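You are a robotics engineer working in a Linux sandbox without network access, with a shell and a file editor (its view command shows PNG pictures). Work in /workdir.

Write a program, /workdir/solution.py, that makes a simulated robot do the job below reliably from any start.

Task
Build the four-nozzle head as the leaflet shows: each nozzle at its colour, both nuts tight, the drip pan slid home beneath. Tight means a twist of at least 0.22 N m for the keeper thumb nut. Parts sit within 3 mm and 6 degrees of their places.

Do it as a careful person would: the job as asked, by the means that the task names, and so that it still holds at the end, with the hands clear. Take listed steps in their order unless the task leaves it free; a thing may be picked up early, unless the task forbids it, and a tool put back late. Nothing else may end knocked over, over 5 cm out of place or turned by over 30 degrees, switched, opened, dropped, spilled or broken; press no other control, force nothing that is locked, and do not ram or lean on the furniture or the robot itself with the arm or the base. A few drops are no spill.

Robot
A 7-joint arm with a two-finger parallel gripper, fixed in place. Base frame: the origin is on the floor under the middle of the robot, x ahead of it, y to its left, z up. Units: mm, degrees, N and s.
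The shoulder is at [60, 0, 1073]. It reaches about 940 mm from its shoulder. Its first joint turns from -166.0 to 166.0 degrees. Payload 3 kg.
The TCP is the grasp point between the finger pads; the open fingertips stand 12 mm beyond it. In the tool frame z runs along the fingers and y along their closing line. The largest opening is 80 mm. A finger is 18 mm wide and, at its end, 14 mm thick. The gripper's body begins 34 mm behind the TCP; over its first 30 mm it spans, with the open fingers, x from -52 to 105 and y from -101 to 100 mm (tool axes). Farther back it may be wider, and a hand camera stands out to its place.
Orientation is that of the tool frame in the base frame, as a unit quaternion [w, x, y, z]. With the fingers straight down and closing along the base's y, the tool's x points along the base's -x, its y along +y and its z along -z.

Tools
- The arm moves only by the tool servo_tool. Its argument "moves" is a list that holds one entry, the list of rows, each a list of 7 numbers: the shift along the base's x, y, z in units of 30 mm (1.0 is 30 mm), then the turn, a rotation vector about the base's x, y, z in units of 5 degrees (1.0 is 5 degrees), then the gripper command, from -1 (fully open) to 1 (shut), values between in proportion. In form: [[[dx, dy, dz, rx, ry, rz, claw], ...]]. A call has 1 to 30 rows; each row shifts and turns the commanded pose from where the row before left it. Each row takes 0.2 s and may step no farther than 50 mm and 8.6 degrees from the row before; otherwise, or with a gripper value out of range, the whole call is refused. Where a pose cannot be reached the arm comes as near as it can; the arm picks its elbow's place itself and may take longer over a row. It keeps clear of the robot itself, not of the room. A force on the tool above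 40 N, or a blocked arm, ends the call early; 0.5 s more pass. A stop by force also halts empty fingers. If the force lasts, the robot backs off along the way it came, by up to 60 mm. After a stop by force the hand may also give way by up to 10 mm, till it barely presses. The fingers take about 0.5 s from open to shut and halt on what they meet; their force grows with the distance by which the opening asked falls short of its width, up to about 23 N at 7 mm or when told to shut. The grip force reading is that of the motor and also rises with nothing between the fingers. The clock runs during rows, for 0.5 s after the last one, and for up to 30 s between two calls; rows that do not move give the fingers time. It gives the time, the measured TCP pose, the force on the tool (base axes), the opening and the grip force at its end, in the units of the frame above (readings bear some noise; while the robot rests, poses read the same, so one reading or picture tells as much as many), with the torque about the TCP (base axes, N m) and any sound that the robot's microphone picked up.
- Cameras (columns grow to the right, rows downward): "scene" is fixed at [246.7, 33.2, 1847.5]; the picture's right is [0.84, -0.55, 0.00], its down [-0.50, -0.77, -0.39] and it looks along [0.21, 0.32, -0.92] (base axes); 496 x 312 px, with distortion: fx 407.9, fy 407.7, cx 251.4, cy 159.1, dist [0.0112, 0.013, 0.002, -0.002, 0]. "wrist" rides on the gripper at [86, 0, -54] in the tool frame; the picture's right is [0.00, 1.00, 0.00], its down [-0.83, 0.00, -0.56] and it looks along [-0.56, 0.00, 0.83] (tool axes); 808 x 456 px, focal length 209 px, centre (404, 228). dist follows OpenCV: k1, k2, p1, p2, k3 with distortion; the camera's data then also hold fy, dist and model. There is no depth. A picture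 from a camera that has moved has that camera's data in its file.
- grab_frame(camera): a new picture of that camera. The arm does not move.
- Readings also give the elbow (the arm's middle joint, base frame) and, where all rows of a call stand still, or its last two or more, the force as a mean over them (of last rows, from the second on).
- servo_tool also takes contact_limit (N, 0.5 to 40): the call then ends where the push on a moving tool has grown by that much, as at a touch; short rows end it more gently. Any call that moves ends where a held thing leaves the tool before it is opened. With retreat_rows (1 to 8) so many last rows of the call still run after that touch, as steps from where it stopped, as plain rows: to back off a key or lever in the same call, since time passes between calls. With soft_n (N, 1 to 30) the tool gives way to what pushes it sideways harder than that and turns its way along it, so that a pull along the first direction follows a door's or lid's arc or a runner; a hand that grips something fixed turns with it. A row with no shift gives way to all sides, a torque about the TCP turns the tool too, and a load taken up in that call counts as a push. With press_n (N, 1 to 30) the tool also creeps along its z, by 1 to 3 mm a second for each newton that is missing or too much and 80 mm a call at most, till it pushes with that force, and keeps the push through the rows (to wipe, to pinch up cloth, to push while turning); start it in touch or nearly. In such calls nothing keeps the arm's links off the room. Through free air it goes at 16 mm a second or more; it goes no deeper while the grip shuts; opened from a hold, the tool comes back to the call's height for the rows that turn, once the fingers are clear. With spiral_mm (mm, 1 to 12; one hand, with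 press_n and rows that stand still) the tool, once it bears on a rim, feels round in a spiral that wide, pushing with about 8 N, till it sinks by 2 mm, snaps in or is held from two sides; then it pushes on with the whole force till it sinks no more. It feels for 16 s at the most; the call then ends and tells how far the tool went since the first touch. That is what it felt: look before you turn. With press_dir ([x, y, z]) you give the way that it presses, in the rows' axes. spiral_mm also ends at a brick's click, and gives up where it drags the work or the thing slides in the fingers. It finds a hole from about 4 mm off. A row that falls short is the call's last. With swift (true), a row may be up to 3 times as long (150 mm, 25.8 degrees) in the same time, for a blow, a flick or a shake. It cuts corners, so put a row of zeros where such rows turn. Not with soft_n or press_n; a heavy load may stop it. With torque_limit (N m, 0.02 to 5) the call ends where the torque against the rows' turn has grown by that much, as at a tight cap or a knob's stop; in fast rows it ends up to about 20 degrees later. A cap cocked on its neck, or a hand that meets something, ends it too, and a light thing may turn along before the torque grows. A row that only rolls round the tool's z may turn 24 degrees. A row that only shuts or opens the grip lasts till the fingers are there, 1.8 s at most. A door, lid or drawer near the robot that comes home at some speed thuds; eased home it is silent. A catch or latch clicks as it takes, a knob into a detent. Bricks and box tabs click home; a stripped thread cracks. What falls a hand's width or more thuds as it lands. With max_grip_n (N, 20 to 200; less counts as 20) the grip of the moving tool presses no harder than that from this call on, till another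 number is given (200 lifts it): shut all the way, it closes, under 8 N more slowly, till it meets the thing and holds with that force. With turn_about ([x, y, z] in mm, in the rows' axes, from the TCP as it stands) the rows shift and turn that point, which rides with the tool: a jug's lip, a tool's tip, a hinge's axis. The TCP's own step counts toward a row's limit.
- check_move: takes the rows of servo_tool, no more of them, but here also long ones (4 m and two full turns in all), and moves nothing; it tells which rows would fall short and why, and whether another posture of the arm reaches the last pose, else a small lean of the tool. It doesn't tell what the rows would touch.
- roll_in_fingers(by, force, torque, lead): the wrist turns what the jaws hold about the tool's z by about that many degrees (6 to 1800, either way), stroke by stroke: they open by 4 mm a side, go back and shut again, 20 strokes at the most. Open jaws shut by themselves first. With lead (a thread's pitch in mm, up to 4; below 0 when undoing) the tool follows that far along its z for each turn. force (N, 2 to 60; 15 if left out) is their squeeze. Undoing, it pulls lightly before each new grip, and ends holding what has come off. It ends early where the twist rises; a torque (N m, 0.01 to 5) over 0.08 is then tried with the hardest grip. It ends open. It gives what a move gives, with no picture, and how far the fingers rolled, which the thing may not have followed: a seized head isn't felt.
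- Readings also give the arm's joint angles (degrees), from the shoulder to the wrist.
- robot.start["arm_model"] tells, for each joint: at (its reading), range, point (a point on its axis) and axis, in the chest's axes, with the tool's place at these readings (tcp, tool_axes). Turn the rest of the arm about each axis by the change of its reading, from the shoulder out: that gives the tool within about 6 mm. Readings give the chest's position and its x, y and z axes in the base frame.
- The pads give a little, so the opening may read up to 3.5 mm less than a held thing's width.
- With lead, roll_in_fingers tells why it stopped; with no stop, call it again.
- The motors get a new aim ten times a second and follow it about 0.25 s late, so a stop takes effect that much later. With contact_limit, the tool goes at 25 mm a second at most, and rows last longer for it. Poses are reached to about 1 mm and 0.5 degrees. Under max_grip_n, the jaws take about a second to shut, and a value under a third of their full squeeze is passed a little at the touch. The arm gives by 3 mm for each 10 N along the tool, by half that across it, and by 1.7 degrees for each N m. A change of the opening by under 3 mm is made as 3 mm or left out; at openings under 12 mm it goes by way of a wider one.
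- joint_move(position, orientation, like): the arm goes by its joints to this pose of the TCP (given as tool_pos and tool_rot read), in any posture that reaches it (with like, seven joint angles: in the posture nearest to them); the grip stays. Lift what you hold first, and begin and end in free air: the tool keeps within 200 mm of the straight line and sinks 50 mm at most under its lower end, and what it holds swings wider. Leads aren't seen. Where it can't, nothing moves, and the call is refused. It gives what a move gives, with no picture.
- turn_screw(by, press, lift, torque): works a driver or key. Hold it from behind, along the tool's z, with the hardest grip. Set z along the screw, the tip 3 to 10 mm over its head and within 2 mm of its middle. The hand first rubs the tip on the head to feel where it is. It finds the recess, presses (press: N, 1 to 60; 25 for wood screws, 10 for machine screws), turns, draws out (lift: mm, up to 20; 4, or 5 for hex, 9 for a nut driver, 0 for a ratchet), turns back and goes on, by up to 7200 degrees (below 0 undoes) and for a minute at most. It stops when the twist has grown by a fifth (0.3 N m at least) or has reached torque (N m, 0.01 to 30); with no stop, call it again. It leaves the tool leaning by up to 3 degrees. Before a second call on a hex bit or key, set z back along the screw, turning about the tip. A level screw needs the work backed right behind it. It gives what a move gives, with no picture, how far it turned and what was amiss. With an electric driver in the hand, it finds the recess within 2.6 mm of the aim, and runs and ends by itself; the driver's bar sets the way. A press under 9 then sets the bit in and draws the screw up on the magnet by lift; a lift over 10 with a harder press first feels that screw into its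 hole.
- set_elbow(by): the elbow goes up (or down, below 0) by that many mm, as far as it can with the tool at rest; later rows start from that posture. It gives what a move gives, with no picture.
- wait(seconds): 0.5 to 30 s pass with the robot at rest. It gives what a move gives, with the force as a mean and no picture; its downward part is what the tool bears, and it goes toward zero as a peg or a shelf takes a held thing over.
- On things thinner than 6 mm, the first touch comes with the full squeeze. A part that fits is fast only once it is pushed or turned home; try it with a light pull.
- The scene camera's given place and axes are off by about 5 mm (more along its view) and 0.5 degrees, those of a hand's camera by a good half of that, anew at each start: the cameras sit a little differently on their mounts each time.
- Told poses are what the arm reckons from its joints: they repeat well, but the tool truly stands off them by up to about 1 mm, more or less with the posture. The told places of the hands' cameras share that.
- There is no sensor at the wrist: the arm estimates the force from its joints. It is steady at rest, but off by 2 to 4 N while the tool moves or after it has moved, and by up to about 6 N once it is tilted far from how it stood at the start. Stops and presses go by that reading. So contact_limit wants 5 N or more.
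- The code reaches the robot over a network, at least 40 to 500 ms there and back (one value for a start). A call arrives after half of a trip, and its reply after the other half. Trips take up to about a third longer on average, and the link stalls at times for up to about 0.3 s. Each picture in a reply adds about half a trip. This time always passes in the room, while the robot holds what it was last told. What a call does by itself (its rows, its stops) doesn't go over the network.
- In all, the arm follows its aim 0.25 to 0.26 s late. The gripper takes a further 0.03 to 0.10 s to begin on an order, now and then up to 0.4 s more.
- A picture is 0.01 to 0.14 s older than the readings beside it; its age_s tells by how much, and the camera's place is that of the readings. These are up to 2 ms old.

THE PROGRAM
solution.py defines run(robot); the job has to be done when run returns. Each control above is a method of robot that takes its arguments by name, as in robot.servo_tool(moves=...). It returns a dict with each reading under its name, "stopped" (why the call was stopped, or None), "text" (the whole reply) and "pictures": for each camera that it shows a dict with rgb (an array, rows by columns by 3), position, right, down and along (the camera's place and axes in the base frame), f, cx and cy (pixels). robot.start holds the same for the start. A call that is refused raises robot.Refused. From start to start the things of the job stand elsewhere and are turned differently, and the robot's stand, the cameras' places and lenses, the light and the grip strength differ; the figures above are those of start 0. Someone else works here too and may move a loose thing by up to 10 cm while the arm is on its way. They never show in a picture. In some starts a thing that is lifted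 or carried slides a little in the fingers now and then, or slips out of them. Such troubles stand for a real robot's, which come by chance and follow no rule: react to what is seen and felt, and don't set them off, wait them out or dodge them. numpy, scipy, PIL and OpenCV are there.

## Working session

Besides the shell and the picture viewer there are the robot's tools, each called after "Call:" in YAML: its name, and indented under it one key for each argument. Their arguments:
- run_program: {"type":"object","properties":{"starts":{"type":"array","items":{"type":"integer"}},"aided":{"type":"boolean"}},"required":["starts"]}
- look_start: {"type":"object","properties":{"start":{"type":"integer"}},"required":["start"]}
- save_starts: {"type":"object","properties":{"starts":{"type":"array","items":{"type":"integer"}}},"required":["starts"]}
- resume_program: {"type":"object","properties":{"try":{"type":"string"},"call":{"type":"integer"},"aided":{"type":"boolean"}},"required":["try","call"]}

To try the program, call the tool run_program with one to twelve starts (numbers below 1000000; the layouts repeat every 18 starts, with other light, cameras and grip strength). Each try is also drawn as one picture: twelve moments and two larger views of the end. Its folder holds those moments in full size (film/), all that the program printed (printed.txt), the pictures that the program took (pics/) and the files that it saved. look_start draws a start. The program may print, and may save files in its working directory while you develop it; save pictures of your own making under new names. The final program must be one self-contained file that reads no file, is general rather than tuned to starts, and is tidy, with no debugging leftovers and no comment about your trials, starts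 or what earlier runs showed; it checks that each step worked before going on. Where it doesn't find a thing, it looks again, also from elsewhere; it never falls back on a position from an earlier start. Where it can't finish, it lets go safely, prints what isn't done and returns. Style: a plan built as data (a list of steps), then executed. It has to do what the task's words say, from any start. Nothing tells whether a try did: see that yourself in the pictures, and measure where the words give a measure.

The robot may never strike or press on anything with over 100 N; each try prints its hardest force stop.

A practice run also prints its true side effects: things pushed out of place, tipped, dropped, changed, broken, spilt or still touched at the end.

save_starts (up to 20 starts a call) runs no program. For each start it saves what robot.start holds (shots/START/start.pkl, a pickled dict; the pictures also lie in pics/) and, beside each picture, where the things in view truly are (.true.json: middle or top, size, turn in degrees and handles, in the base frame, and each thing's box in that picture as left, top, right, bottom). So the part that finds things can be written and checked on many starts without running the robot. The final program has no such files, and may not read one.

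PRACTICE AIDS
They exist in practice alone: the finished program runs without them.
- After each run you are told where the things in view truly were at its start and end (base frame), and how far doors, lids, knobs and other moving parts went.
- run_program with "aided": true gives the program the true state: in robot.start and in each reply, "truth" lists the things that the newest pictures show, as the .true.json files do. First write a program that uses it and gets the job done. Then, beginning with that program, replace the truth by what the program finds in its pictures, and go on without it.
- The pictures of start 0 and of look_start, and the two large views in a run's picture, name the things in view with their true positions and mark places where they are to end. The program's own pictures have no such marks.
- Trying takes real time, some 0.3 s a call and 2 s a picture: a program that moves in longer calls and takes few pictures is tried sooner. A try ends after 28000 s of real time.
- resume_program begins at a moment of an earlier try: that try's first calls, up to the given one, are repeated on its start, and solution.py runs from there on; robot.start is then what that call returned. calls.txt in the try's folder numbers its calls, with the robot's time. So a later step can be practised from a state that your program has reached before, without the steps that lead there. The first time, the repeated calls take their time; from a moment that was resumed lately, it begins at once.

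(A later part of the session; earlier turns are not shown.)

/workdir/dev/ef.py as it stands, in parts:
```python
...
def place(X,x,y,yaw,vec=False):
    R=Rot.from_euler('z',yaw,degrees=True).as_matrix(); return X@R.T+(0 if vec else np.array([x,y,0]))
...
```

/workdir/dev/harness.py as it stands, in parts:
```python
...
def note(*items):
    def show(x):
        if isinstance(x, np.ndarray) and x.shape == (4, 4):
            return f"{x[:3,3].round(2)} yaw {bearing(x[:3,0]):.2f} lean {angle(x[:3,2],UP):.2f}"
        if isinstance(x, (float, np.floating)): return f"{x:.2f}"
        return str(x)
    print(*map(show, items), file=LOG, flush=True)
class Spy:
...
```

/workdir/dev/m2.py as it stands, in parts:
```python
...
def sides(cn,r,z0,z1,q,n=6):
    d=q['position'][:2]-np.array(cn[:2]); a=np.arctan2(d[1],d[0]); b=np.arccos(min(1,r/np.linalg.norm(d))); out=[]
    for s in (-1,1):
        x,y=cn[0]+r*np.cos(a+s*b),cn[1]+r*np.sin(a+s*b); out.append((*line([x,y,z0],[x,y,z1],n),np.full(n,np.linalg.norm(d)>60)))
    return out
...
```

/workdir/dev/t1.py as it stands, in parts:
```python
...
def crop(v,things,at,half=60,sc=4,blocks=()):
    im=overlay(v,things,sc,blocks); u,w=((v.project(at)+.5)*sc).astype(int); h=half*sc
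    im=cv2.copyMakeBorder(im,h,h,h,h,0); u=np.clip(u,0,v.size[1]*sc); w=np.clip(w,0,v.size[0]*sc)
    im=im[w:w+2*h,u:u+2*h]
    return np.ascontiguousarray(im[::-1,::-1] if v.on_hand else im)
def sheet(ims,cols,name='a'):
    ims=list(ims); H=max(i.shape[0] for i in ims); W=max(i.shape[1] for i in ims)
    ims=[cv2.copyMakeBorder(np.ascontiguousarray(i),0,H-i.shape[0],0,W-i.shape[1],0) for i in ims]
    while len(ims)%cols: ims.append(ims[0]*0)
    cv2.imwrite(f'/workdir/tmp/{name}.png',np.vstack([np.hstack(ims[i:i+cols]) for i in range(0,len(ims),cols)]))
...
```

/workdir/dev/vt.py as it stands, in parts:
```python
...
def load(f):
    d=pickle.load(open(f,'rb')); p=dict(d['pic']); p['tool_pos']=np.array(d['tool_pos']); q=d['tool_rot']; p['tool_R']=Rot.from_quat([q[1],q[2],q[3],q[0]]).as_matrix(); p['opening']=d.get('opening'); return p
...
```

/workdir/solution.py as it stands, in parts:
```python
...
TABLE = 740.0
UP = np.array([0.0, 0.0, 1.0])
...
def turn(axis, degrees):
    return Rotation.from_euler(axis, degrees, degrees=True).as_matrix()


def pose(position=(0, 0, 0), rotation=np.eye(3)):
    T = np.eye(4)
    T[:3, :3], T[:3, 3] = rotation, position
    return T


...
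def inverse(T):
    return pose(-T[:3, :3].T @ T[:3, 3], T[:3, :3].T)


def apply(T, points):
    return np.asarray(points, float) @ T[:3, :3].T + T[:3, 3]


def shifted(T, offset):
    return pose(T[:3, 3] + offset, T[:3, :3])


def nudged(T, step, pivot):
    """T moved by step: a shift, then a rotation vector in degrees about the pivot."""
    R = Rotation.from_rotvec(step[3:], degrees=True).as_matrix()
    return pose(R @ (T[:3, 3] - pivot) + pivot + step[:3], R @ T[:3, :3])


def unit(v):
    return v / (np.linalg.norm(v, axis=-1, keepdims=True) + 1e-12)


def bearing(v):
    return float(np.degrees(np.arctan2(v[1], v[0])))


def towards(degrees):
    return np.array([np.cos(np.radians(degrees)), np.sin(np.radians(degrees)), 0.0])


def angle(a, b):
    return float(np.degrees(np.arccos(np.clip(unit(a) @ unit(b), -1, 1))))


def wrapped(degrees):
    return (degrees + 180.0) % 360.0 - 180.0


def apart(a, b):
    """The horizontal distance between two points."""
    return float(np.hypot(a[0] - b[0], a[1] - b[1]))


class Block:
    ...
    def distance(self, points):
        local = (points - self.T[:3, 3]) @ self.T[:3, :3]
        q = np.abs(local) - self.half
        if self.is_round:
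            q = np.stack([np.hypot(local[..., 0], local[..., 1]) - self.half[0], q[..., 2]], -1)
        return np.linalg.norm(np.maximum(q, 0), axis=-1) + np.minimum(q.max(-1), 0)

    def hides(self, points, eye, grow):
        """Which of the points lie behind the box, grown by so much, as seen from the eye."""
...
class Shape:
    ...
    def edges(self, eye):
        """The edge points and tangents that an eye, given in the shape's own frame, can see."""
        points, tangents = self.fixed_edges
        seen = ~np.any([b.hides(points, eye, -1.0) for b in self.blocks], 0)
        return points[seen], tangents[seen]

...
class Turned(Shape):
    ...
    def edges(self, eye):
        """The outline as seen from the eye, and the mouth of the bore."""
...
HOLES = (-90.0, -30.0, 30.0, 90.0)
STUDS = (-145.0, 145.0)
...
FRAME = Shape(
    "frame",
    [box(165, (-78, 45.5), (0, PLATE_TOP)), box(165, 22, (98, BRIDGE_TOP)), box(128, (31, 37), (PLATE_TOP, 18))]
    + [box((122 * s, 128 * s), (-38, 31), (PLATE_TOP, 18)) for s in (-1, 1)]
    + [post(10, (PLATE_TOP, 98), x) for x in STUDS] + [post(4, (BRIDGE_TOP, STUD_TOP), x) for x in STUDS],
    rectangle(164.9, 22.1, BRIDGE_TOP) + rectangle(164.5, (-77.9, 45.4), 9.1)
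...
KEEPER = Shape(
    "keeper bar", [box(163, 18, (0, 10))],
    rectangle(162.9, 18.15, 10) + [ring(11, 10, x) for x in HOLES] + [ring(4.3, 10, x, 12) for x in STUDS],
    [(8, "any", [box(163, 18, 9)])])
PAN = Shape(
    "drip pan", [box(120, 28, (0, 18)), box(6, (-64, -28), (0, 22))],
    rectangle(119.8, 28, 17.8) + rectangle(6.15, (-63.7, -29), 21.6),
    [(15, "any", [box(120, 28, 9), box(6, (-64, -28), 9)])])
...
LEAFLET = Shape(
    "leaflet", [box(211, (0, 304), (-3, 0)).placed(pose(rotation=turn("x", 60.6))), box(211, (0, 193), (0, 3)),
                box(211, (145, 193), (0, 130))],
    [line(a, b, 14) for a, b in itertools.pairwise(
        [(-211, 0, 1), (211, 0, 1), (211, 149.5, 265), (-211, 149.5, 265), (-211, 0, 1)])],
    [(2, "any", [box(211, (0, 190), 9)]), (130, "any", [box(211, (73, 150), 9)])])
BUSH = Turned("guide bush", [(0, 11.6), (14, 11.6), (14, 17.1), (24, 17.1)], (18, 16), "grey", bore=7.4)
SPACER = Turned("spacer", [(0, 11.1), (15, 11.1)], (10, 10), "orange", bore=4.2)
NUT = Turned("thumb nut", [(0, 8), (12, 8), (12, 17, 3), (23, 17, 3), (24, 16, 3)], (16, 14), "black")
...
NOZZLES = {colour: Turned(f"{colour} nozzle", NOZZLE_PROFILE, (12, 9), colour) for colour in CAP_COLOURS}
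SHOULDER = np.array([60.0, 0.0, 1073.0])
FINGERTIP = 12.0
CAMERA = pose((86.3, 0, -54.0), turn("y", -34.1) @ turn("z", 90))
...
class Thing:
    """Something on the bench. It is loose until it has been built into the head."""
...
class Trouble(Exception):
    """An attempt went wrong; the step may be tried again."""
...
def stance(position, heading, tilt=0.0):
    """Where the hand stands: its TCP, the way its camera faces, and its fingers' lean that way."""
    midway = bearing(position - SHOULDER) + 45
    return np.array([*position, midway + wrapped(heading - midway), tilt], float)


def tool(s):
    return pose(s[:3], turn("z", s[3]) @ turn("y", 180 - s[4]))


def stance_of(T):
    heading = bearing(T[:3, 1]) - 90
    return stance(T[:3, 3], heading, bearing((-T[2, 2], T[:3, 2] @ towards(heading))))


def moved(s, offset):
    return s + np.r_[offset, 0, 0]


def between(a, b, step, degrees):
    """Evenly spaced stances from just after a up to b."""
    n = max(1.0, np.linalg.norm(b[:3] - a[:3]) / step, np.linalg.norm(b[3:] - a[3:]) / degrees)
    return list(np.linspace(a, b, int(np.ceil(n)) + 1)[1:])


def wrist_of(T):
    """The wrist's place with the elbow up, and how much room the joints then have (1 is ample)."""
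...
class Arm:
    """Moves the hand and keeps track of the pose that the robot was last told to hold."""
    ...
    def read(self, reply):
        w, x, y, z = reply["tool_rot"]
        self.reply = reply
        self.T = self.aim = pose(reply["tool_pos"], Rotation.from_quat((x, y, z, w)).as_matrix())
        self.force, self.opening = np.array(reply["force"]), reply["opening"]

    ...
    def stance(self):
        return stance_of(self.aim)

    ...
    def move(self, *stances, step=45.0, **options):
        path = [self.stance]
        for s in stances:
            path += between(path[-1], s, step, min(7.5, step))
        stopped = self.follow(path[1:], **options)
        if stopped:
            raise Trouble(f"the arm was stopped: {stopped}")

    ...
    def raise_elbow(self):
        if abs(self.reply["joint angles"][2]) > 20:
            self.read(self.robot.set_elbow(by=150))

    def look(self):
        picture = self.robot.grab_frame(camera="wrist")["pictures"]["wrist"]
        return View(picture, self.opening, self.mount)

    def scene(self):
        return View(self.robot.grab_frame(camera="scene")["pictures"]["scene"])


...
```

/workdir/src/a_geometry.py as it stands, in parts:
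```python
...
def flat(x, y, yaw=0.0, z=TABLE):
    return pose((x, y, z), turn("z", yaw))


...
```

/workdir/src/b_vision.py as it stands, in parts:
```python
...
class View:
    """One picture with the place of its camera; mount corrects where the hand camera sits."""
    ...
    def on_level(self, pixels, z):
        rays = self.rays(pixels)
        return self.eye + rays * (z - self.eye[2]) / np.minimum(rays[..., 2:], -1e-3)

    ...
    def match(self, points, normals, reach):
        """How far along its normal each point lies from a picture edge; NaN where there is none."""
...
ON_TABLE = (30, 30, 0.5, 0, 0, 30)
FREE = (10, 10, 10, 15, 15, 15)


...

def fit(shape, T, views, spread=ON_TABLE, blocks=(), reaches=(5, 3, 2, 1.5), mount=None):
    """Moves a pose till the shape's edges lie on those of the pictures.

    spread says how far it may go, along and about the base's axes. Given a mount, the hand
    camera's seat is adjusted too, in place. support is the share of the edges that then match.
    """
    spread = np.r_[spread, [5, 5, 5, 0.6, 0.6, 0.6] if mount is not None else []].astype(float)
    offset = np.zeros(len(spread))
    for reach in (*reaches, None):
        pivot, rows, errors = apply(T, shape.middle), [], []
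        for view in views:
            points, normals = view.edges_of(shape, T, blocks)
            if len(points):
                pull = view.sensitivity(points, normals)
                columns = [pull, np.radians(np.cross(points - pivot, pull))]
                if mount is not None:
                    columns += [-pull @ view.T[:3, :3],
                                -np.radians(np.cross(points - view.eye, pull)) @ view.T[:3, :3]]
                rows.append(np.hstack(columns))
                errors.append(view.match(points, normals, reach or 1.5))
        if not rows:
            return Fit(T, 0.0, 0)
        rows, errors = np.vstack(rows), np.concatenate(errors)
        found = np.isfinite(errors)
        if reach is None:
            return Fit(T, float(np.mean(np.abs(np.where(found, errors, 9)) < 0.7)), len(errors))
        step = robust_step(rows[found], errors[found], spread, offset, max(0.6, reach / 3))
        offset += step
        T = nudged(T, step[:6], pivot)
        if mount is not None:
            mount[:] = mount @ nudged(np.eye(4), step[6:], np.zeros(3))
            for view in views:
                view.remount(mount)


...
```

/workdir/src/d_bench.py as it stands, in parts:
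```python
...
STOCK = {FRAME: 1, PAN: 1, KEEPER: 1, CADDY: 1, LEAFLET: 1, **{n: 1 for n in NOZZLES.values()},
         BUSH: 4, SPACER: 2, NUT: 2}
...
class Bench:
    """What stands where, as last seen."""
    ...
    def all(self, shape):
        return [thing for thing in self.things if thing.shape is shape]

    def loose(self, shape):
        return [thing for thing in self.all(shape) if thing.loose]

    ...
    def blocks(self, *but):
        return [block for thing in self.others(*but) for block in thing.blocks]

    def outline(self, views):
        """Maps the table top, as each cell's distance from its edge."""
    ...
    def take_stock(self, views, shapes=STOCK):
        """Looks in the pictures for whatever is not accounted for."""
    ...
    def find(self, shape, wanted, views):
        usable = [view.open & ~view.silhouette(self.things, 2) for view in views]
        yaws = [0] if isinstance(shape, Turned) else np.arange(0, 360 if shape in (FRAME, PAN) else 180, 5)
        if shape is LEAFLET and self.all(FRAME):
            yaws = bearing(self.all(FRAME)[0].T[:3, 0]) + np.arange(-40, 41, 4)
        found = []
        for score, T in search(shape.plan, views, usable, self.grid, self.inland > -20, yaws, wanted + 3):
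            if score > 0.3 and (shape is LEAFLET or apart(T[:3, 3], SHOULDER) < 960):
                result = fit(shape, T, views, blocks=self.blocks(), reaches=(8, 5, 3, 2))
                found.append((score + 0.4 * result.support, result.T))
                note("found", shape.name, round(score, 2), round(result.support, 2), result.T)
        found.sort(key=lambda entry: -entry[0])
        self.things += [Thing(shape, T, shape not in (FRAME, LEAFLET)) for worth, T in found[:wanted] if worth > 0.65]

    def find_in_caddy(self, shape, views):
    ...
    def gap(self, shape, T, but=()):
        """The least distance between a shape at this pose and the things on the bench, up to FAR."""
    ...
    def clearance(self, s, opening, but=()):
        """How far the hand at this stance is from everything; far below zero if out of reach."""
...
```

```bash
cd /workdir; python3 - <<'EOF'
s=open('src/b_vision.py').read()
s=s.replace('''def fit(shape, T, views, spread=ON_TABLE, blocks=(), reaches=(5, 3, 2, 1.5), mount=None):''','''def fit(shape, T, views, spread=ON_TABLE, blocks=(), reaches=(5, 3, 2, 1.5), heading=0.0, mount=None):''')
s=s.replace('''    spread says how far it may go, along and about the base's axes. Given a mount, the hand
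    camera's seat is adjusted too, in place. support is the share of the edges that then match.''','''    spread says how far it may go, along and about level axes with x towards the heading. Given a
    mount, the hand camera's seat is adjusted too, in place. support is the share of matching edges.''')
s=s.replace('''    offset = np.zeros(len(spread))
    for reach in''','''    offset, axes = np.zeros(len(spread)), turn("z", heading)
    for reach in''')
s=s.replace('''columns = [pull, np.radians(np.cross(points - pivot, pull))]''','''columns = [pull @ axes, np.radians(np.cross(points - pivot, pull)) @ axes]''')
s=s.replace('''T = nudged(T, step[:6], pivot)''','''T = nudged(T, np.r_[axes @ step[:3], axes @ step[3:6]], pivot)''')
s=s.replace("FREE = (10, 10, 10, 15, 15, 15)\n","")
open('src/b_vision.py','w').write(s)
s=open('src/d_bench.py').read()
s=s.replace('''        found.sort(key=lambda entry: -entry[0])
        self.things += [Thing(shape, T, shape not in (FRAME, LEAFLET)) for worth, T in found[:wanted] if worth > 0.65]
''','''        for worth, T in sorted(found, key=lambda entry: -entry[0]):
            thing = Thing(shape, T, shape not in (FRAME, LEAFLET))
            if (worth > 0.65 and len(self.all(shape)) < STOCK[shape]
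                    and all(apart(thing.middle, twin.middle) > 20 for twin in self.loose(shape))):
                self.things.append(thing)
''')
open('src/d_bench.py','w').write(s)
EOF
cat > src/e_plan.py <<'EOF'
# ---------------------------------------------------------------- choosing grasps and ways

# point: where the pads meet the part. floor: the height on it that the fingertips keep above while
# it is built in. tilts: the fingers' leans that suit building it in.
Grip = namedtuple("Grip", "point width floor tilts")
GRIPS = {PAN: Grip((0, -42, 14), 12, 4, (8, 16)), BUSH: Grip((0, 0, 20), 34, 15.5, (-16, 16)),
         SPACER: Grip((0, 0, 10), 22, 2, (-16, 16)), KEEPER: Grip((0, 0, 7), 36, 3.5, (-3, 3)),
         NUT: Grip((0, 0, 18), 33, 7, (-2, 2)),
         **{nozzle: Grip((0, 0, 43), 19, 31, (-50, 40)) for nozzle in NOZZLES.values()}}
TILTS = (0, 8, -8, 15, -15, 22, -22, 28, -28, 34, -34, -40, -45, -50)
HEADINGS = np.arange(0, 360, 15)
HOVER, SLACK = 42.0, 16.0
Carry = namedtuple("Carry", "grasp goal heading")


def lean_of(T, heading):
    """How far the top of a pose's z axis leans towards the heading."""
    return bearing((T[2, 2], T[:3, 2] @ towards(heading)))


def release_for(in_hand, goal, heading):
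    """The stance at this heading that puts the held part's origin and axis where the goal has them."""
    s = stance(goal[:3, 3], heading, wrapped(bearing(-in_hand[[2, 0], 2]) - lean_of(goal, heading)))
    return moved(s, goal[:3, 3] - (tool(s) @ in_hand)[:3, 3])


def heading_for(in_hand, goal):
    """The heading that turns a held bar or pan as the goal has it."""
    return bearing(goal[:3, :3] @ in_hand[1, :3]) - 90


def tip_room(s):
    """The height of the fingertips' lowest corner."""
    return s[2] - FINGERTIP * np.cos(np.radians(s[4])) - 9 * abs(np.sin(np.radians(s[4])))


def headings_at(part):
    """The headings from which the fingers can close on a part as it lies."""
    if not isinstance(part.shape, Turned):
        first = bearing(part.T[:3, 1 if part.shape is PAN else 0])
    elif abs(part.T[2, 2]) < 0.97:
        first = bearing(part.T[:3, 2])
    else:
        return HEADINGS + bearing(part.middle - SHOULDER)
    return [first, first + 180]


class Planner:
    """Chooses stances and ways that keep clear of the bench's things and of the arm's limits."""

    def __init__(self, bench):
        self.bench = bench

    def worth(self, s, opening, rise, target, but=()):
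        """How good a stance is to go down to from so far above, with the target in sight."""
        room = min(wrist_of(tool(moved(s, h * UP)))[1] for h in (0, rise))
        gaps = []
        for h in np.r_[0:rise:14, rise]:
            gaps.append(self.bench.clearance(moved(s, h * UP), opening, but))
            if gaps[-1] < 1:
                return -np.inf
        eye = (tool(moved(s, 20 * UP)) @ CAMERA)[:3, 3]
        near = [thing for thing in self.bench.things if apart(thing.middle, target) < 12 or thing in but]
        hidden = any(block.hides(target[None], eye, 2)[0] for block in self.bench.blocks(*near)
                     if block.distance(target) > 8)
        turned = abs(s[3] - bearing(s[:3] - SHOULDER))
        return min(*gaps[1:], 9) + 4 * min(room, 1) - turned / 50 - abs(s[4]) / 8 - 8 * hidden

    def carry(self, part, places, rise, final):
        """The best grasp of a part for one of the places, each a goal pose and a heading or None."""
        grip, best, best_worth = GRIPS[part.shape], None, -np.inf
        opening = grip.width + SLACK
        alongs = (0, 15, -15, 30, -30, 45, -45) if part.shape is KEEPER and not final else (0,)
        for along, tilt in itertools.product(alongs, TILTS):
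            point, picks = apply(part.T, np.add(grip.point, (along, 0, 0))), []
            for heading in headings_at(part):
                s = stance(point, heading, tilt)
                in_hand = inverse(tool(s)) @ part.T
                ends = [(release_for(in_hand, goal, heading_for(in_hand, goal) if h is None else h), goal)
                        for goal, h in places]
                low, high = grip.tilts if final else (-52, 40)
                ends = [(end, goal) for end, goal in ends if low - 0.5 <= end[4] <= high + 0.5]
                if ends:
                    end, goal = ends[0]
                    floors = (apply(part.T, part.shape.skin)[:, 2].min() + 2,
                              goal[2, 3] + grip.floor if final else TABLE + 2)
                    back = max(0, *((f - tip_room(e)) / np.cos(np.radians(e[4])) for f, e in zip(floors, (s, end))))
                    s = moved(s, -back * tool(s)[:3, 2])
                    if back < 11:
                        picks.append((self.worth(s, opening, HOVER, point) - abs(along) / 10, s, ends))
            for worth, s, ends in sorted(picks, key=lambda pick: -pick[0])[:2]:
                in_hand = inverse(tool(s)) @ part.T
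                for rank, (end, goal) in enumerate(ends):
                    if worth + 13 - rank / 8 <= best_worth or worth == -np.inf:
                        break
                    end = release_for(in_hand, goal, end[3])
                    total = worth - rank / 8 + self.worth(end, grip.width + 10, rise, goal[:3, 3] + 5 * UP, [part])
                    if total > best_worth:
                        best, best_worth = Carry(s, goal, end[3]), total
            if best_worth > 22 - abs(tilt) / 3 - abs(along) / 5:
                break
        note("carry", part.shape.name, final, best_worth, best and best.grasp, best and best.heading)
        return best

    def clear(self, path, opening, part, in_hand):
        """Whether the hand and what it holds can follow the path; the ends may be tighter."""
        stances = [s for a, b in itertools.pairwise(path) for s in between(a, b, 18, 9)]
        for s in stances[len(stances) // 2:] + stances[:len(stances) // 2]:
            out = min(apart(s, end) + 2 * np.abs(s[3:] - end[3:]).sum() for end in (path[0], path[-1]))
            margin = min(0.5 + out / 3, 12)
            if self.bench.clearance(s, opening, [part]) < margin:
                return False
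            if part and out > 1:
                T = tool(s) @ in_hand
                if min(self.bench.gap(part.shape, T, [part]), apply(T, part.shape.skin)[:, 2].min() - TABLE) < margin:
                    return False
        return True

    def way(self, start, end, opening, part=None, in_hand=None):
        """The lowest clear way between two stances: up or down, across, and up or down again."""
        middle = (start + end) / 2
        middle[:2] = (SHOULDER + 560 * towards(bearing(middle[:3] - SHOULDER)))[:2]
        via_start, via_end = np.r_[middle[:3], start[3:]], np.r_[middle[:3], end[3:]]
        for z in np.r_[min(start[2], end[2]):1240:20]:
            for across in ([start, end], [start, np.r_[middle[:4], 0], end], [start, via_start, via_end, end]):
                path = [start, *(np.r_[s[:2], z, s[3:]] for s in across), end]
                if self.clear(path, opening, part, in_hand):
                    return path[1:]
        raise Trouble("there is no clear way for the hand")


EOF
cat > src/f_job.py <<'EOF'
# ---------------------------------------------------------------- handling the parts

OVERVIEW = 1100.0


def around(radius, azimuth, z):
    """A point at this distance and bearing from the shoulder."""
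    return (SHOULDER + radius * towards(azimuth)) * (1, 1, 0) + z * UP


class Hands:
    """Finds, fetches and sets down the parts."""

    def __init__(self, robot):
        self.arm, self.bench = Arm(robot), Bench()
        self.planner = Planner(self.bench)
        self.part, self.in_hand = None, None

    @property
    def frame(self):
        return self.bench.all(FRAME)[0]

    def travel(self, s):
        self.arm.move(*self.planner.way(self.arm.stance, s, self.arm.opening, self.part, self.in_hand))
        self.arm.raise_elbow()

    def views_from(self, stances):
        views = []
        for s in stances:
            if self.bench.clearance(s, 80) > 15:
                self.travel(s)
                views.append(self.arm.look())
        return views

    def overviews(self):
        """Stances from which the bench is seen from the front and from above to both sides."""
        azimuth = bearing(self.frame.middle - SHOULDER)
        radius = min(apart(self.frame.middle, SHOULDER) + 40, 670)
        return [stance(around(radius, azimuth + side * 8, OVERVIEW - 10), azimuth + side * 70, -15) for side in (-1, 1)]

    def survey(self, scene):
        """Finds everything on the bench, and how the hand camera sits on its mount."""
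        arm, bench = self.arm, self.bench
        mat = scene.on_level(np.argwhere(scene.colours["mat"])[::7, ::-1], TABLE) - SHOULDER
        middle = bearing(unit(mat[np.hypot(mat[:, 0], mat[:, 1]) < 850]).sum(0))
        arm.move(np.r_[arm.stance[:2], OVERVIEW, arm.stance[3:]])
        views = []
        for offsets in ((18, -18), (-55, 55)):
            if not bench.things:
                views += self.views_from(stance(around(450, middle + a, OVERVIEW), middle + a, -8) for a in offsets)
                bench.outline(views)
                bench.take_stock(views, [FRAME])
        if not bench.things:
            raise Trouble("the frame is not in sight")
        views += self.views_from(self.overviews())
        bench.things.clear()
        bench.take_stock(views)
        frame = self.frame
        facing = bearing(frame.T[:3, 1])
        close = self.views_from(stance(apply(frame.T, at), facing + turned, tilt) for at, turned, tilt in (
            ((60, 0, 200), 70, -10), ((0, 10, 180), 0, 0), ((-60, 0, 200), -70, -10), ((0, 20, 250), 0, -25)))
        result = fit(FRAME, frame.T, views + close, (10, 10, 1, 0, 0, 5), bench.blocks(frame),
                     (10, 6, 4, 3, 2, 1.5, 1.5), mount=arm.mount)
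        note("frame", result.T, result.support, arm.mount[:3, 3])
        if result.support < 0.55:
            raise Trouble("the frame is not seen clearly")
        frame.T = result.T
        bench.things[:] = [frame]
        bench.take_stock(views)
        for t in bench.things: note(t.shape.name, t.T)
        return close

    def settle(self, s):
        """Goes to a stance slowly, and makes up for what the arm still stands off it."""
        self.arm.move(s, step=8)
        error = s[:3] - self.arm.T[:3, 3]
        note("settle", error)
        if 0.35 < np.linalg.norm(error) < 2.5:
            self.arm.aim = shifted(self.arm.aim, -error)
            self.arm.move(s, step=8)
            note("settled", s[:3] - self.arm.T[:3, 3])

    def refit(self, part, views, spread, reaches=(8, 5, 3, 2, 1.5)):
        result = fit(part.shape, part.T, views, spread, self.bench.blocks(part), reaches)
        note("refit", part.shape.name, result.T, result.support, result.count, "by", result.T[:3, 3] - part.T[:3, 3])
        return result

    def pick(self, part, grasp):
        """Takes a part, aiming the grasp anew from each closer look."""
        arm, grip = self.arm, GRIPS[part.shape]
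        round_part = isinstance(part.shape, Turned)
        spin = 30 if part.shape is NUT or not round_part else 0
        arm.claw = grip.width + SLACK + 14
        self.travel(moved(grasp, HOVER * UP))
        views = [arm.look()]
        result = self.refit(part, views, (10, 10, 0.5, 0, 0, spin))
        if round_part:
            grasp = moved(grasp, result.T[:3, 3] - part.T[:3, 3])
        else:
            grasp = stance_of(result.T @ inverse(part.T) @ tool(grasp))
        part.T = result.T
        arm.claw = grip.width + SLACK
        arm.move(moved(grasp, (HOVER - 6) * UP), moved(grasp, 8 * UP), step=15)
        self.settle(grasp)
        views.append(arm.look())
        part.T = self.refit(part, views, (2, 2, 1, 0, 0, spin / 5), (3, 2, 1.5)).T
        arm.grip(0)
        note("gripped", arm.opening, (inverse(views[-1].tool) @ part.T)[:3, 3], arm.T[:3, 3] - views[-1].tool[:3, 3])
        self.part, self.in_hand = part, inverse(views[-1].tool) @ part.T
        self.in_hand[1, 3] = 0


EOF
cat > dev/e10.py <<'EOF'
def tr(robot,name,p):
    c=[t for t in robot.truth if name in t['name']]
    if c:
        t=min(c,key=lambda t:apart(t['centre'],p)); note('TRUTH',t['name'],t['centre'],t['tilt'],t['yaw'])
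def run(robot):
    robot=Spy(robot); H=Hands(robot); arm=H.arm; bench=H.bench
    H.survey(View(robot.start['pictures']['scene']))
    pickle.dump(([(t.shape.name,t.T,t.loose) for t in bench.things],arm.mount,bench.grid,bench.inland,robot.n),open('state.pkl','wb'))
    for k,x in enumerate(HOLES):
        part=min(bench.loose(BUSH),key=lambda t:apart(t.middle,H.frame.middle))
        goal=H.frame.T@pose((x,0,96)); face=bearing(goal[:3,1])
        t0=time.process_time()
        c=H.planner.carry(part,[(goal,face+h) for h in sorted(wrapped(HEADINGS),key=abs)],26,True); note('plan time',time.process_time()-t0)
        H.pick(part,c.grasp)
        v=arm.look(); part.T=v.tool@H.in_hand; H.refit(part,[v],(1,1,0.1,0,0,0),(3,2,1.5))
        arm.move(moved(arm.stance,20*UP),step=10)
        s=release_for(H.in_hand,goal,c.heading)
        H.travel(moved(s,26*UP))
        v=arm.look(); part.T=v.tool@H.in_hand
        r=fit(BUSH,part.T,[v],(1,.5,2,0,2,0),(),(4,3,2,1.5),heading=s[3]); note('inhand',(inverse(v.tool)@r.T)[:3,3],H.in_hand[:3,3],angle(r.T[:3,2],UP),r.support,r.count)
        f=H.refit(H.frame,[v],(2,2,1,0,0,0.3),(3,2,1.5)); goal=f.T@pose((x,0,96))
        s=release_for(H.in_hand,goal,c.heading); note('release',s)
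        H.settle(moved(s,16*UP))
        for h in (13,11,9,6,3,0,-2,-4):
            arm.move(moved(s,h*UP),step=3); note('h',h,arm.T[:3,3]-s[:3],arm.reply['wrist_torque'])
            if arm.force[2]>22: break
        v=arm.look()
        arm.move(np.r_[arm.stance[:2],arm.T[2,3],arm.stance[3:]],step=3)
        arm.grip(46); H.part=None; part.T=goal; part.loose=False
        arm.move(moved(arm.stance,30*UP),step=15); v=arm.look(); tr(robot,'bush',goal[:3,3]); H.refit(part,[v],(1,1,3,0,0,0))
EOF
cat src/*.py dev/harness.py dev/e10.py > solution.py
```

```text
(no output)
```

Call:
run_program:
  starts: [1]
  aided: true

```text
start 1: the program ran to its end; ended at 180 s after 120 calls; force stops 0; side effects: none; picture: runs/012_start1/film.png
truly, at the start (base frame, mm): drip pan middle [398.0, -227.0, 751.0], turned -73.0 degrees; guide bush middle [762.0, -224.0, 752.0], turned 75.0 degrees; yellow trial nozzle middle [609.0, 368.0, 812.0], turned -111.0 degrees; guide bush middle [625.0, -344.0, 752.0], turned -15.0 degrees; red trial nozzle middle [645.0, 461.0, 812.0], turned -111.0 degrees; guide bush middle [683.0, -56.0, 752.0], turned -130.0 degrees; green trial nozzle middle [591.0, 321.0, 812.0], turned -111.0 degrees; guide bush middle [553.0, -250.0, 752.0], turned 24.0 degrees; blue trial nozzle middle [627.0, 415.0, 812.0], turned -111.0 degrees; keeper bar middle [405.0, 236.0, 745.0], turned -93.0 degrees; orange spacer middle [424.0, 35.0, 748.0], turned -170.0 degrees; orange spacer middle [419.0, -44.0, 748.0], turned 89.0 degrees; keeper thumb nut middle [726.0, -152.0, 752.0], turned -164.0 degrees; keeper thumb nut middle [598.0, -406.0, 752.0], turned 170.0 degrees
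truly, at the end (base frame, mm): drip pan middle [398.0, -227.0, 751.0], turned -73.0 degrees; guide bush middle [560.0, 70.0, 848.0], turned 93.0 degrees; yellow trial nozzle middle [609.0, 368.0, 812.0], turned -111.0 degrees; guide bush middle [559.0, 10.0, 848.0], turned 46.0 degrees; red trial nozzle middle [645.0, 461.0, 812.0], turned -111.0 degrees; guide bush middle [560.0, 190.0, 848.0], turned -125.0 degrees; green trial nozzle middle [591.0, 321.0, 812.0], turned -111.0 degrees; guide bush middle [560.0, 130.0, 848.0], turned 50.0 degrees; blue trial nozzle middle [627.0, 415.0, 812.0], turned -111.0 degrees; keeper bar middle [405.0, 236.0, 745.0], turned -93.0 degrees; orange spacer middle [424.0, 35.0, 748.0], turned -170.0 degrees; orange spacer middle [419.0, -44.0, 748.0], turned 89.0 degrees; keeper thumb nut middle [726.0, -152.0, 752.0], turned -164.0 degrees; keeper thumb nut middle [598.0, -406.0, 752.0], turned 170.0 degrees; leaflet middle [857.0, 102.0, 873.0], turned -91.0 degrees; nozzle caddy middle [618.0, 391.0, 780.0], turned -111.0 degrees
```

```bash
cd /workdir; sed -n '/^carry/,$p' runs/012_start1/log.txt | grep -v picture | cut -c1-150 | head -52; echo ...; sed -n '/^carry/,$p' runs/012_start1/log.txt | tail -n +62 | grep -v "^  #" | cut -c1-150
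```

```text
carry guide bush True 24.21 [683.05 -55.39 767.43  24.92   0.  ] 29.99
plan time 0.35
  #18 10r  t 51.40 [684.0, -56.8, 810.5] F [0.2, -1.0, -0.3] o 64.00 0.10 j [  4 109  -4  36 -28]
refit guide bush [683.45 -54.96 739.84] yaw 0.07 lean 0.00 0.71 79 by [ 0.4   0.43 -0.09]
  #20 3r  t 53.40 [684.5, -56.1, 775.1] F [-0.2, -0.8, 0.9] o 50.00 0.10 j [  4 108  -4  32 -27]
  #21 1r  t 54.50 [684.2, -55.9, 767.3] F [0.3, -0.6, 1.6] o 50.00 0.10 j [  4 108  -4  32 -27]
settle [-0.75  0.94  0.04]
  #22 1r  t 55.60 [683.9, -55.1, 767.3] F [0.7, -1.3, 0.6] o 50.00 0.10 j [  4 108  -4  32 -27]
settled [-0.45  0.14  0.04]
refit guide bush [683.75 -54.78 739.48] yaw 0.07 lean 0.00 0.66 164 by [ 0.29  0.18 -0.36]
  #24 1r  t 58.10 [683.8, -55.2, 767.2] F [0.8, -1.3, 0.5] o 33.00 44.80 j [  4 108  -4  32 -27]
gripped 33.00 [-0.03 -0.28 27.76] [ 0.14 -0.6  -0.04]
refit guide bush [683.94 -54.38 739.38] yaw 0.07 lean 0.01 0.55 65 by [0.42 0.14 0.  ]
  #26 2r  t 59.90 [683.5, -55.3, 786.5] F [-0.7, -1.1, -0.7] o 33.00 45.50 j [  4 109  -4  33 -27]
  #27 11r  t 63.30 [560.1, 190.9, 889.3] F [-0.1, -0.2, 0.4] o 33.00 44.50 j [ 14 130  -6  36  -5]
inhand [-0.38 -0.04 27.65] [-0.03  0.   27.76] 0.30 0.56 64
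refit frame [560.12 100.58 739.59] yaw -89.97 lean 0.00 0.83 184 by [ 0.13  0.25 -0.18]
release [560.06 190.57 863.35  29.99  -0.04]
  #29 2r  t 65.30 [560.1, 190.5, 879.5] F [0.0, -2.4, 0.3] o 33.00 44.60 j [ 13 130  -6  35  -4]
settle [-0.04  0.07 -0.15]
  #30 1r  t 66.30 [560.2, 190.7, 875.8] F [0.6, -0.8, 0.4] o 33.00 45.70 j [ 13 130  -6  34  -4]
h 13 [ 0.14  0.13 12.45] [0.2, -0.06, 0.06]
  #31 1r  t 67.40 [560.2, 190.6, 873.9] F [-0.1, 0.2, 0.5] o 33.00 44.90 j [ 13 130  -7  34  -4]
h 11 [ 0.14  0.03 10.55] [0.09, 0.06, 0.01]
  #32 1r  t 68.50 [560.2, 190.6, 871.7] F [-0.4, -0.7, 0.9] o 33.00 44.80 j [ 13 130  -7  34  -4]
h 9 [0.14 0.03 8.35] [0.16, -0.15, 0.05]
  #33 1r  t 69.60 [560.3, 190.5, 868.9] F [-0.3, -0.9, 0.3] o 33.00 44.80 j [ 13 130  -7  33  -4]
h 6 [ 0.24 -0.07  5.55] [0.02, -0.1, 0.08]
  #34 1r  t 70.70 [560.4, 190.3, 865.8] F [0.8, -0.8, -0.1] o 33.00 44.60 j [ 13 130  -7  33  -4]
h 3 [ 0.34 -0.27  2.45] [0.11, 0.0, 0.06]
  #35 1r  t 71.90 [560.1, 190.4, 863.2] F [1.8, -0.2, 0.7] o 33.00 45.20 j [ 13 130  -7  33  -4]
h 0 [ 0.04 -0.17 -0.15] [0.0, 0.16, 0.01]
  #36 1r  t 73.00 [560.1, 190.4, 863.2] F [0.3, -1.1, 5.0] o 33.00 45.50 j [ 13 130  -7  33  -4]
h -2 [ 0.04 -0.17 -0.15] [0.06, 0.23, 0.04]
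  #37 1r  t 74.00 [560.3, 190.4, 863.1] F [-1.3, -1.7, 9.5] o 33.00 44.50 j [ 13 130  -7  33  -4]
h -4 [ 0.24 -0.17 -0.25] [0.07, 0.26, 0.07]
  #39 2r  t 75.90 [560.4, 190.5, 863.2] F [1.6, -0.3, 0.8] o 33.00 44.70 j [ 13 130  -7  33  -4]
  #40 1r  t 77.00 [560.4, 190.5, 863.2] F [1.6, -0.5, 0.5] o 46.00 0.10 j [ 13 130  -7  33  -4]
  #41 2r  t 78.30 [560.1, 190.1, 893.4] F [0.0, -0.5, 0.3] o 46.00 0.00 j [ 14 130  -6  36  -5]
TRUTH guide bush [560.0, 190.0, 848.0] 0 -125.00
refit guide bush [560.2  190.81 835.9 ] yaw -89.97 lean 0.00 0.66 64 by [0.14 0.24 0.3 ]
carry guide bush True 22.23 [ 552.96 -249.17  767.46  -26.81    0.  ] -0.01
plan time 0.38
  #43 15r  t 83.50 [552.4, -250.1, 809.7] F [-0.3, 0.1, -0.5] o 63.80 0.00 j [ -6 126   6  27  -4]
refit guide bush [ 553.89 -249.3   739.84] yaw 0.10 lean 0.00 0.77 78 by [ 0.92 -0.13 -0.12]
  #45 3r  t 85.70 [553.9, -250.1, 775.5] F [0.3, -0.6, 1.0] o 50.00 0.10 j [ -5 125   6  24  -4]
  #46 1r  t 86.80 [554.2, -249.9, 767.1] F [-0.1, -1.4, 0.3] o 50.00 0.10 j [ -5 124   6  23  -5]
settle [-0.31  0.6   0.24]
  #47 1r  t 87.80 [553.8, -248.8, 767.2] F [-0.3, -0.7, 0.9] o 50.00 0.20 j [ -5 125   6  23  -5]
settled [ 0.09 -0.5   0.14]
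refit guide bush [ 554.19 -249.45  739.63] yaw 0.10 lean 0.00 0.70 165 by [ 0.31 -0.15 -0.21]
  #49 1r  t 90.20 [553.8, -248.9, 767.1] F [-0.4, -0.7, 0.9] o 32.80 45.20 j [ -5 125   6  23  -5]
...
refit guide bush [ 554.59 -249.09  739.62] yaw 0.10 lean 0.01 0.64 66 by [ 0.33 -0.01  0.  ]
inhand [-0.7   0.1  27.29] [-0.47  0.   27.57] 0.42 0.53 66
refit frame [560.23 100.66 739.7 ] yaw -90.01 lean 0.00 0.81 242 by [ 0.24  0.34 -0.08]
release [559.68 130.66 863.27  -0.01   0.2 ]
settle [ 0.68 -0.14  0.47]
settled [ 0.08 -0.54 -1.03]
h 13 [ 0.42  0.24 13.93] [0.04, 0.06, -0.01]
h 11 [ 0.52 -0.16 12.03] [-0.04, 0.1, -0.04]
h 9 [ 0.02 -0.36  9.43] [-0.06, 0.15, 0.07]
h 6 [ 0.22 -0.26  6.83] [-0.13, -0.05, -0.06]
h 3 [ 0.32 -0.16  3.93] [-0.07, -0.01, 0.02]
h 0 [ 0.12 -0.36  0.13] [-0.07, -0.02, 0.04]
h -2 [ 0.12 -0.36 -0.37] [-0.13, 0.02, 0.05]
h -4 [ 0.32 -0.26 -0.37] [-0.2, 0.08, 0.05]
TRUTH guide bush [560.0, 130.0, 848.0] 0 50.00
refit guide bush [560.26 130.99 835.44] yaw -90.01 lean 0.00 0.67 52 by [ 0.03  0.33 -0.26]
carry guide bush True 24.80 [ 761.26 -223.77  767.45  -17.7     0.  ] -0.01
plan time 0.42
refit guide bush [ 761.94 -223.34  739.84] yaw 0.79 lean 0.00 0.77 79 by [ 0.68  0.43 -0.11]
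settle [-0.86 -0.44 -0.86]
settled [ 0.24 -0.24  0.84]
refit guide bush [ 762.17 -223.38  739.73] yaw 0.79 lean 0.00 0.70 165 by [ 0.23 -0.04 -0.11]
gripped 33.00 [-0.52 -0.39 26.99] [ 0.11 -0.16 -0.12]
refit guide bush [ 762.75 -223.03  739.72] yaw 0.79 lean 0.01 0.64 66 by [ 0.47 -0.03  0.  ]
inhand [-1.    0.18 26.94] [-0.52  0.   26.99] 0.11 0.52 66
refit frame [559.99 100.5  739.84] yaw -90.00 lean 0.00 0.81 212 by [-0.    0.17  0.07]
release [559.36  70.5  862.84  -0.01   0.21]
settle [0.46 0.1  0.44]
settled [-0.44 -0.4   0.34]
h 13 [ 0.64  0.3  13.16] [-0.05, 0.06, 0.08]
h 11 [ 0.54 -0.2  11.66] [-0.11, 0.0, 0.08]
h 9 [ 0.34 -0.    8.76] [0.04, -0.18, 0.09]
h 6 [ 0.24 -0.    5.86] [0.03, 0.03, 0.01]
h 3 [ 0.54 -0.2   3.06] [-0.11, 0.1, -0.09]
h 0 [ 0.34 -0.3  -0.34] [-0.11, 0.01, 0.04]
h -2 [ 0.34 -0.3  -0.64] [-0.03, 0.04, 0.04]
h -4 [ 0.34 -0.3  -0.64] [-0.02, 0.11, 0.02]
TRUTH guide bush [560.0, 70.0, 848.0] 0 93.00
refit guide bush [560.3   70.89 835.73] yaw -90.00 lean 0.00 0.70 64 by [ 0.32  0.39 -0.12]
carry guide bush True 24.17 [ 624.05 -343.61  767.48  -31.35    0.  ] 29.99
plan time 0.54
refit guide bush [ 624.9  -343.66  739.91] yaw 0.06 lean 0.00 0.79 78 by [ 0.85 -0.05 -0.07]
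settle [-0.7  -0.26 -0.69]
settled [0.3  0.24 0.91]
refit guide bush [ 625.19 -343.79  739.62] yaw 0.06 lean 0.00 0.71 163 by [ 0.29 -0.13 -0.29]
gripped 32.80 [-0.33 -0.05 27.22] [-0.28 -0.27 -0.34]
refit guide bush [ 625.38 -343.66  739.61] yaw 0.06 lean 0.00 0.49 63 by [ 0.17 -0.01 -0.  ]
inhand [-0.61  0.02 27.37] [-0.33  0.   27.22] 0.31 0.56 63
refit frame [559.77 100.63 740.31] yaw -89.88 lean 0.00 0.80 186 by [-0.21  0.3   0.54]
release [559.62  10.43 863.53  29.99   0.16]
settle [0.12 0.63 0.53]
settled [ 0.72 -0.17  0.53]
h 13 [-0.42  0.37 13.17] [-0.01, -0.01, -0.07]
h 11 [-0.22  0.37 10.87] [-0.03, -0.02, 0.04]
h 9 [-0.32  0.27  8.67] [-0.07, 0.04, 0.01]
h 6 [-0.22  0.07  5.57] [0.07, -0.01, 0.0]
h 3 [-0.32  0.17  2.47] [-0.06, -0.05, -0.02]
h 0 [-0.42  0.27 -0.53] [0.16, 0.01, 0.02]
h -2 [-0.42  0.27 -0.83] [0.07, -0.02, 0.0]
h -4 [-0.32  0.27 -0.83] [0.03, 0.04, -0.02]
TRUTH guide bush [559.0, 10.0, 848.0] 0 46.00
refit guide bush [559.78  11.1  835.71] yaw -89.88 lean 0.00 0.71 63 by [-0.18  0.47 -0.61]
```

```bash
cd /workdir; cat >> dev/t1.py <<'EOF'
def state(run):
    th,mount,grid,inland,n=pickle.load(open(f'/workdir/runs/{run}/state.pkl','rb'))[:5]
    names={s.name:s for s in STOCK}; b=Bench(); b.grid,b.inland=grid,inland
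    b.things=[Thing(names[k],T,l) for k,T,l in th]
    return b,mount
def pic(run,n,mount=np.eye(4)):
    c,p,o,tr=pickle.load(open(f'/workdir/runs/{run}/v{n:03d}.pkl','rb'))
    v=View(p,o if c=='wrist' else None,mount); v.truth=tr; return v
def note(*a): pass
EOF
cat > dev/t2.py <<'EOF'
exec(open('/workdir/dev/t1.py').read())
R='012_start1'; b,m=state(R)
T=flat(683.75,-54.78,0,739.5); t=Thing(BUSH,T)
ims=[crop(pic(R,n,m),[t],t.middle,50,5) for n in (19,23,25)]
ims+=[crop(pic(R,n,m),[],t.middle,50,5) for n in (23,)]
v=pic(R,28,m); t=Thing(BUSH,v.tool@pose((0,0,27.76),turn('x',180))); ims.append(crop(v,[t,Thing(FRAME,b.things[0].T)],t.middle,125,2))
v=pic(R,42,m); t=Thing(BUSH,flat(560.2,190.8,0,835.9)); ims.append(crop(v,[t],t.middle,50,5,b.things[0].blocks))
sheet(ims,3)
EOF
python3 dev/t2.py
```

```text
(no output)
```

View /workdir/tmp/a.png

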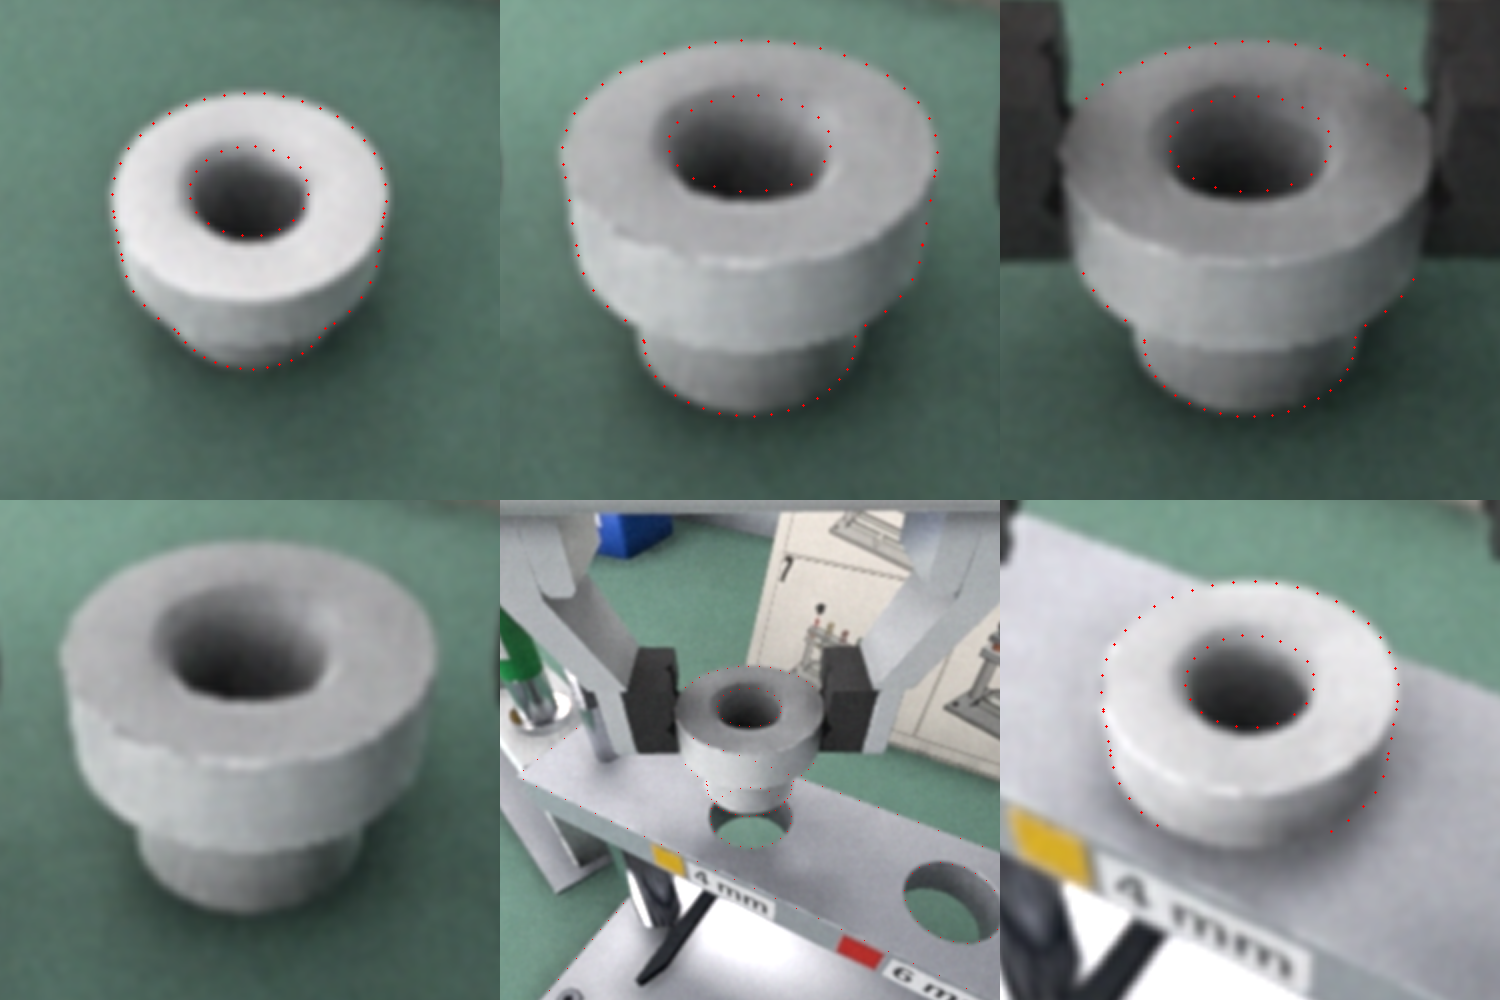

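```bash
cd /workdir; cat >> dev/harness.py <<'EOF'
def tr(robot, name, p):
    c = [t for t in robot.truth or [] if name in t['name']]
    if c:
        t = min(c, key=lambda t: apart(t['centre'], p)); note('TRUTH', t['name'], t['centre'], t['tilt'], t['yaw'])
def save_state(H, name):
    pickle.dump(([(t.shape.name, t.T, t.loose) for t in H.bench.things], H.arm.mount, H.bench.grid, H.bench.inland, H.arm.robot.n), open(name + '.pkl', 'wb'))
def load_state(H, path):
    th, mount, H.bench.grid, H.bench.inland, n = pickle.load(open('/workdir/runs/' + path + '.pkl', 'rb'))[:5]
    names = {s.name: s for s in STOCK}
    H.bench.things = [Thing(names[k], T, l) for k, T, l in th]; H.arm.mount = mount; H.arm.claw = H.arm.opening
EOF
cat > dev/e11.py <<'EOF'
def put(robot,H,part,goal,entry,hs,places=None):
    arm=H.arm; face=bearing(H.frame.T[:3,1]); sh=part.shape; rise=entry+12
    G=H.frame.T@goal
    c=H.planner.carry(part,places or [(G,face+h) for h in sorted(wrapped(HEADINGS),key=abs)],rise,True)
    H.pick(part,c.grasp)
    v=arm.look(); part.T=v.tool@H.in_hand; H.refit(part,[v],(1,1,0.1,0,0,0),(3,2,1.5))
    arm.move(moved(arm.stance,(85 if sh in NOZZLES.values() else 20)*UP),step=15)
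    s=release_for(H.in_hand,c.goal,c.heading)
    H.travel(moved(s,rise*UP))
    v=arm.look(); part.T=v.tool@H.in_hand
    r=fit(sh,part.T,[v],(1,.5,2,0,2,0),(),(4,3,2,1.5),heading=s[3]); note('inhand',(inverse(v.tool)@r.T)[:3,3],H.in_hand[:3,3],angle(r.T[:3,2],UP),r.support,r.count)
    f=H.refit(H.frame,[v],(2,2,1,0,0,0.3),(3,2,1.5)); G=f.T@inverse(H.frame.T)@c.goal
    s=release_for(H.in_hand,G,c.heading); note('release',s)
    H.settle(moved(s,(entry+3)*UP))
    for h in hs:
        arm.move(moved(s,h*UP),step=4); note('h',h,arm.T[:3,3]-s[:3],arm.force)
        if arm.force[2]>14: break
    v=arm.look()
    arm.move(np.r_[arm.stance[:2],arm.T[2,3],arm.stance[3:]],step=3)
    arm.grip(GRIPS[sh].width+10); H.part=None; part.T=G; part.loose=False
    arm.move(moved(arm.stance,40*UP),step=15); v=arm.look(); tr(robot,sh.name.split()[0],G[:3,3]); H.refit(part,[v],(1,1,3,0,0,0))
def run(robot):
    robot=Spy(robot); H=Hands(robot); arm=H.arm; bench=H.bench
    load_state(H,'012_start1/state')
    for b,x in zip(bench.all(BUSH),HOLES): b.T=H.frame.T@pose((x,0,96)); b.loose=False
    for col,x in (('green',30),('yellow',-90),('blue',90),('red',-30)):
        put(robot,H,bench.all(NOZZLES[col])[0],pose((x,0,120)),72,(66,55,45,35,20,8,3,0,-2))
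    save_state(H,'noz')
    for x in STUDS:
        put(robot,H,bench.loose(SPACER)[0],pose((x,0,110)),35,(33,31,28,20,8,3,0,-2))
    save_state(H,'spacer')
    G=H.frame.T@pose((0,0,125))
    put(robot,H,bench.loose(KEEPER)[0],pose((0,0,125)),51,(48,44,35,23,19,17,14,8,3,0,-2),[(G,None),(G@flat(0,0,180,0),None)])
    arm.move(moved(arm.stance,20*UP))
    save_state(H,'keeper')
EOF
cat src/*.py dev/harness.py dev/e11.py > solution.py; tail -3 runs/012_start1/calls.txt
```

```text
118 178.3 s servo_tool
119 179.6 s servo_tool
120 180.0 s grab_frame
```

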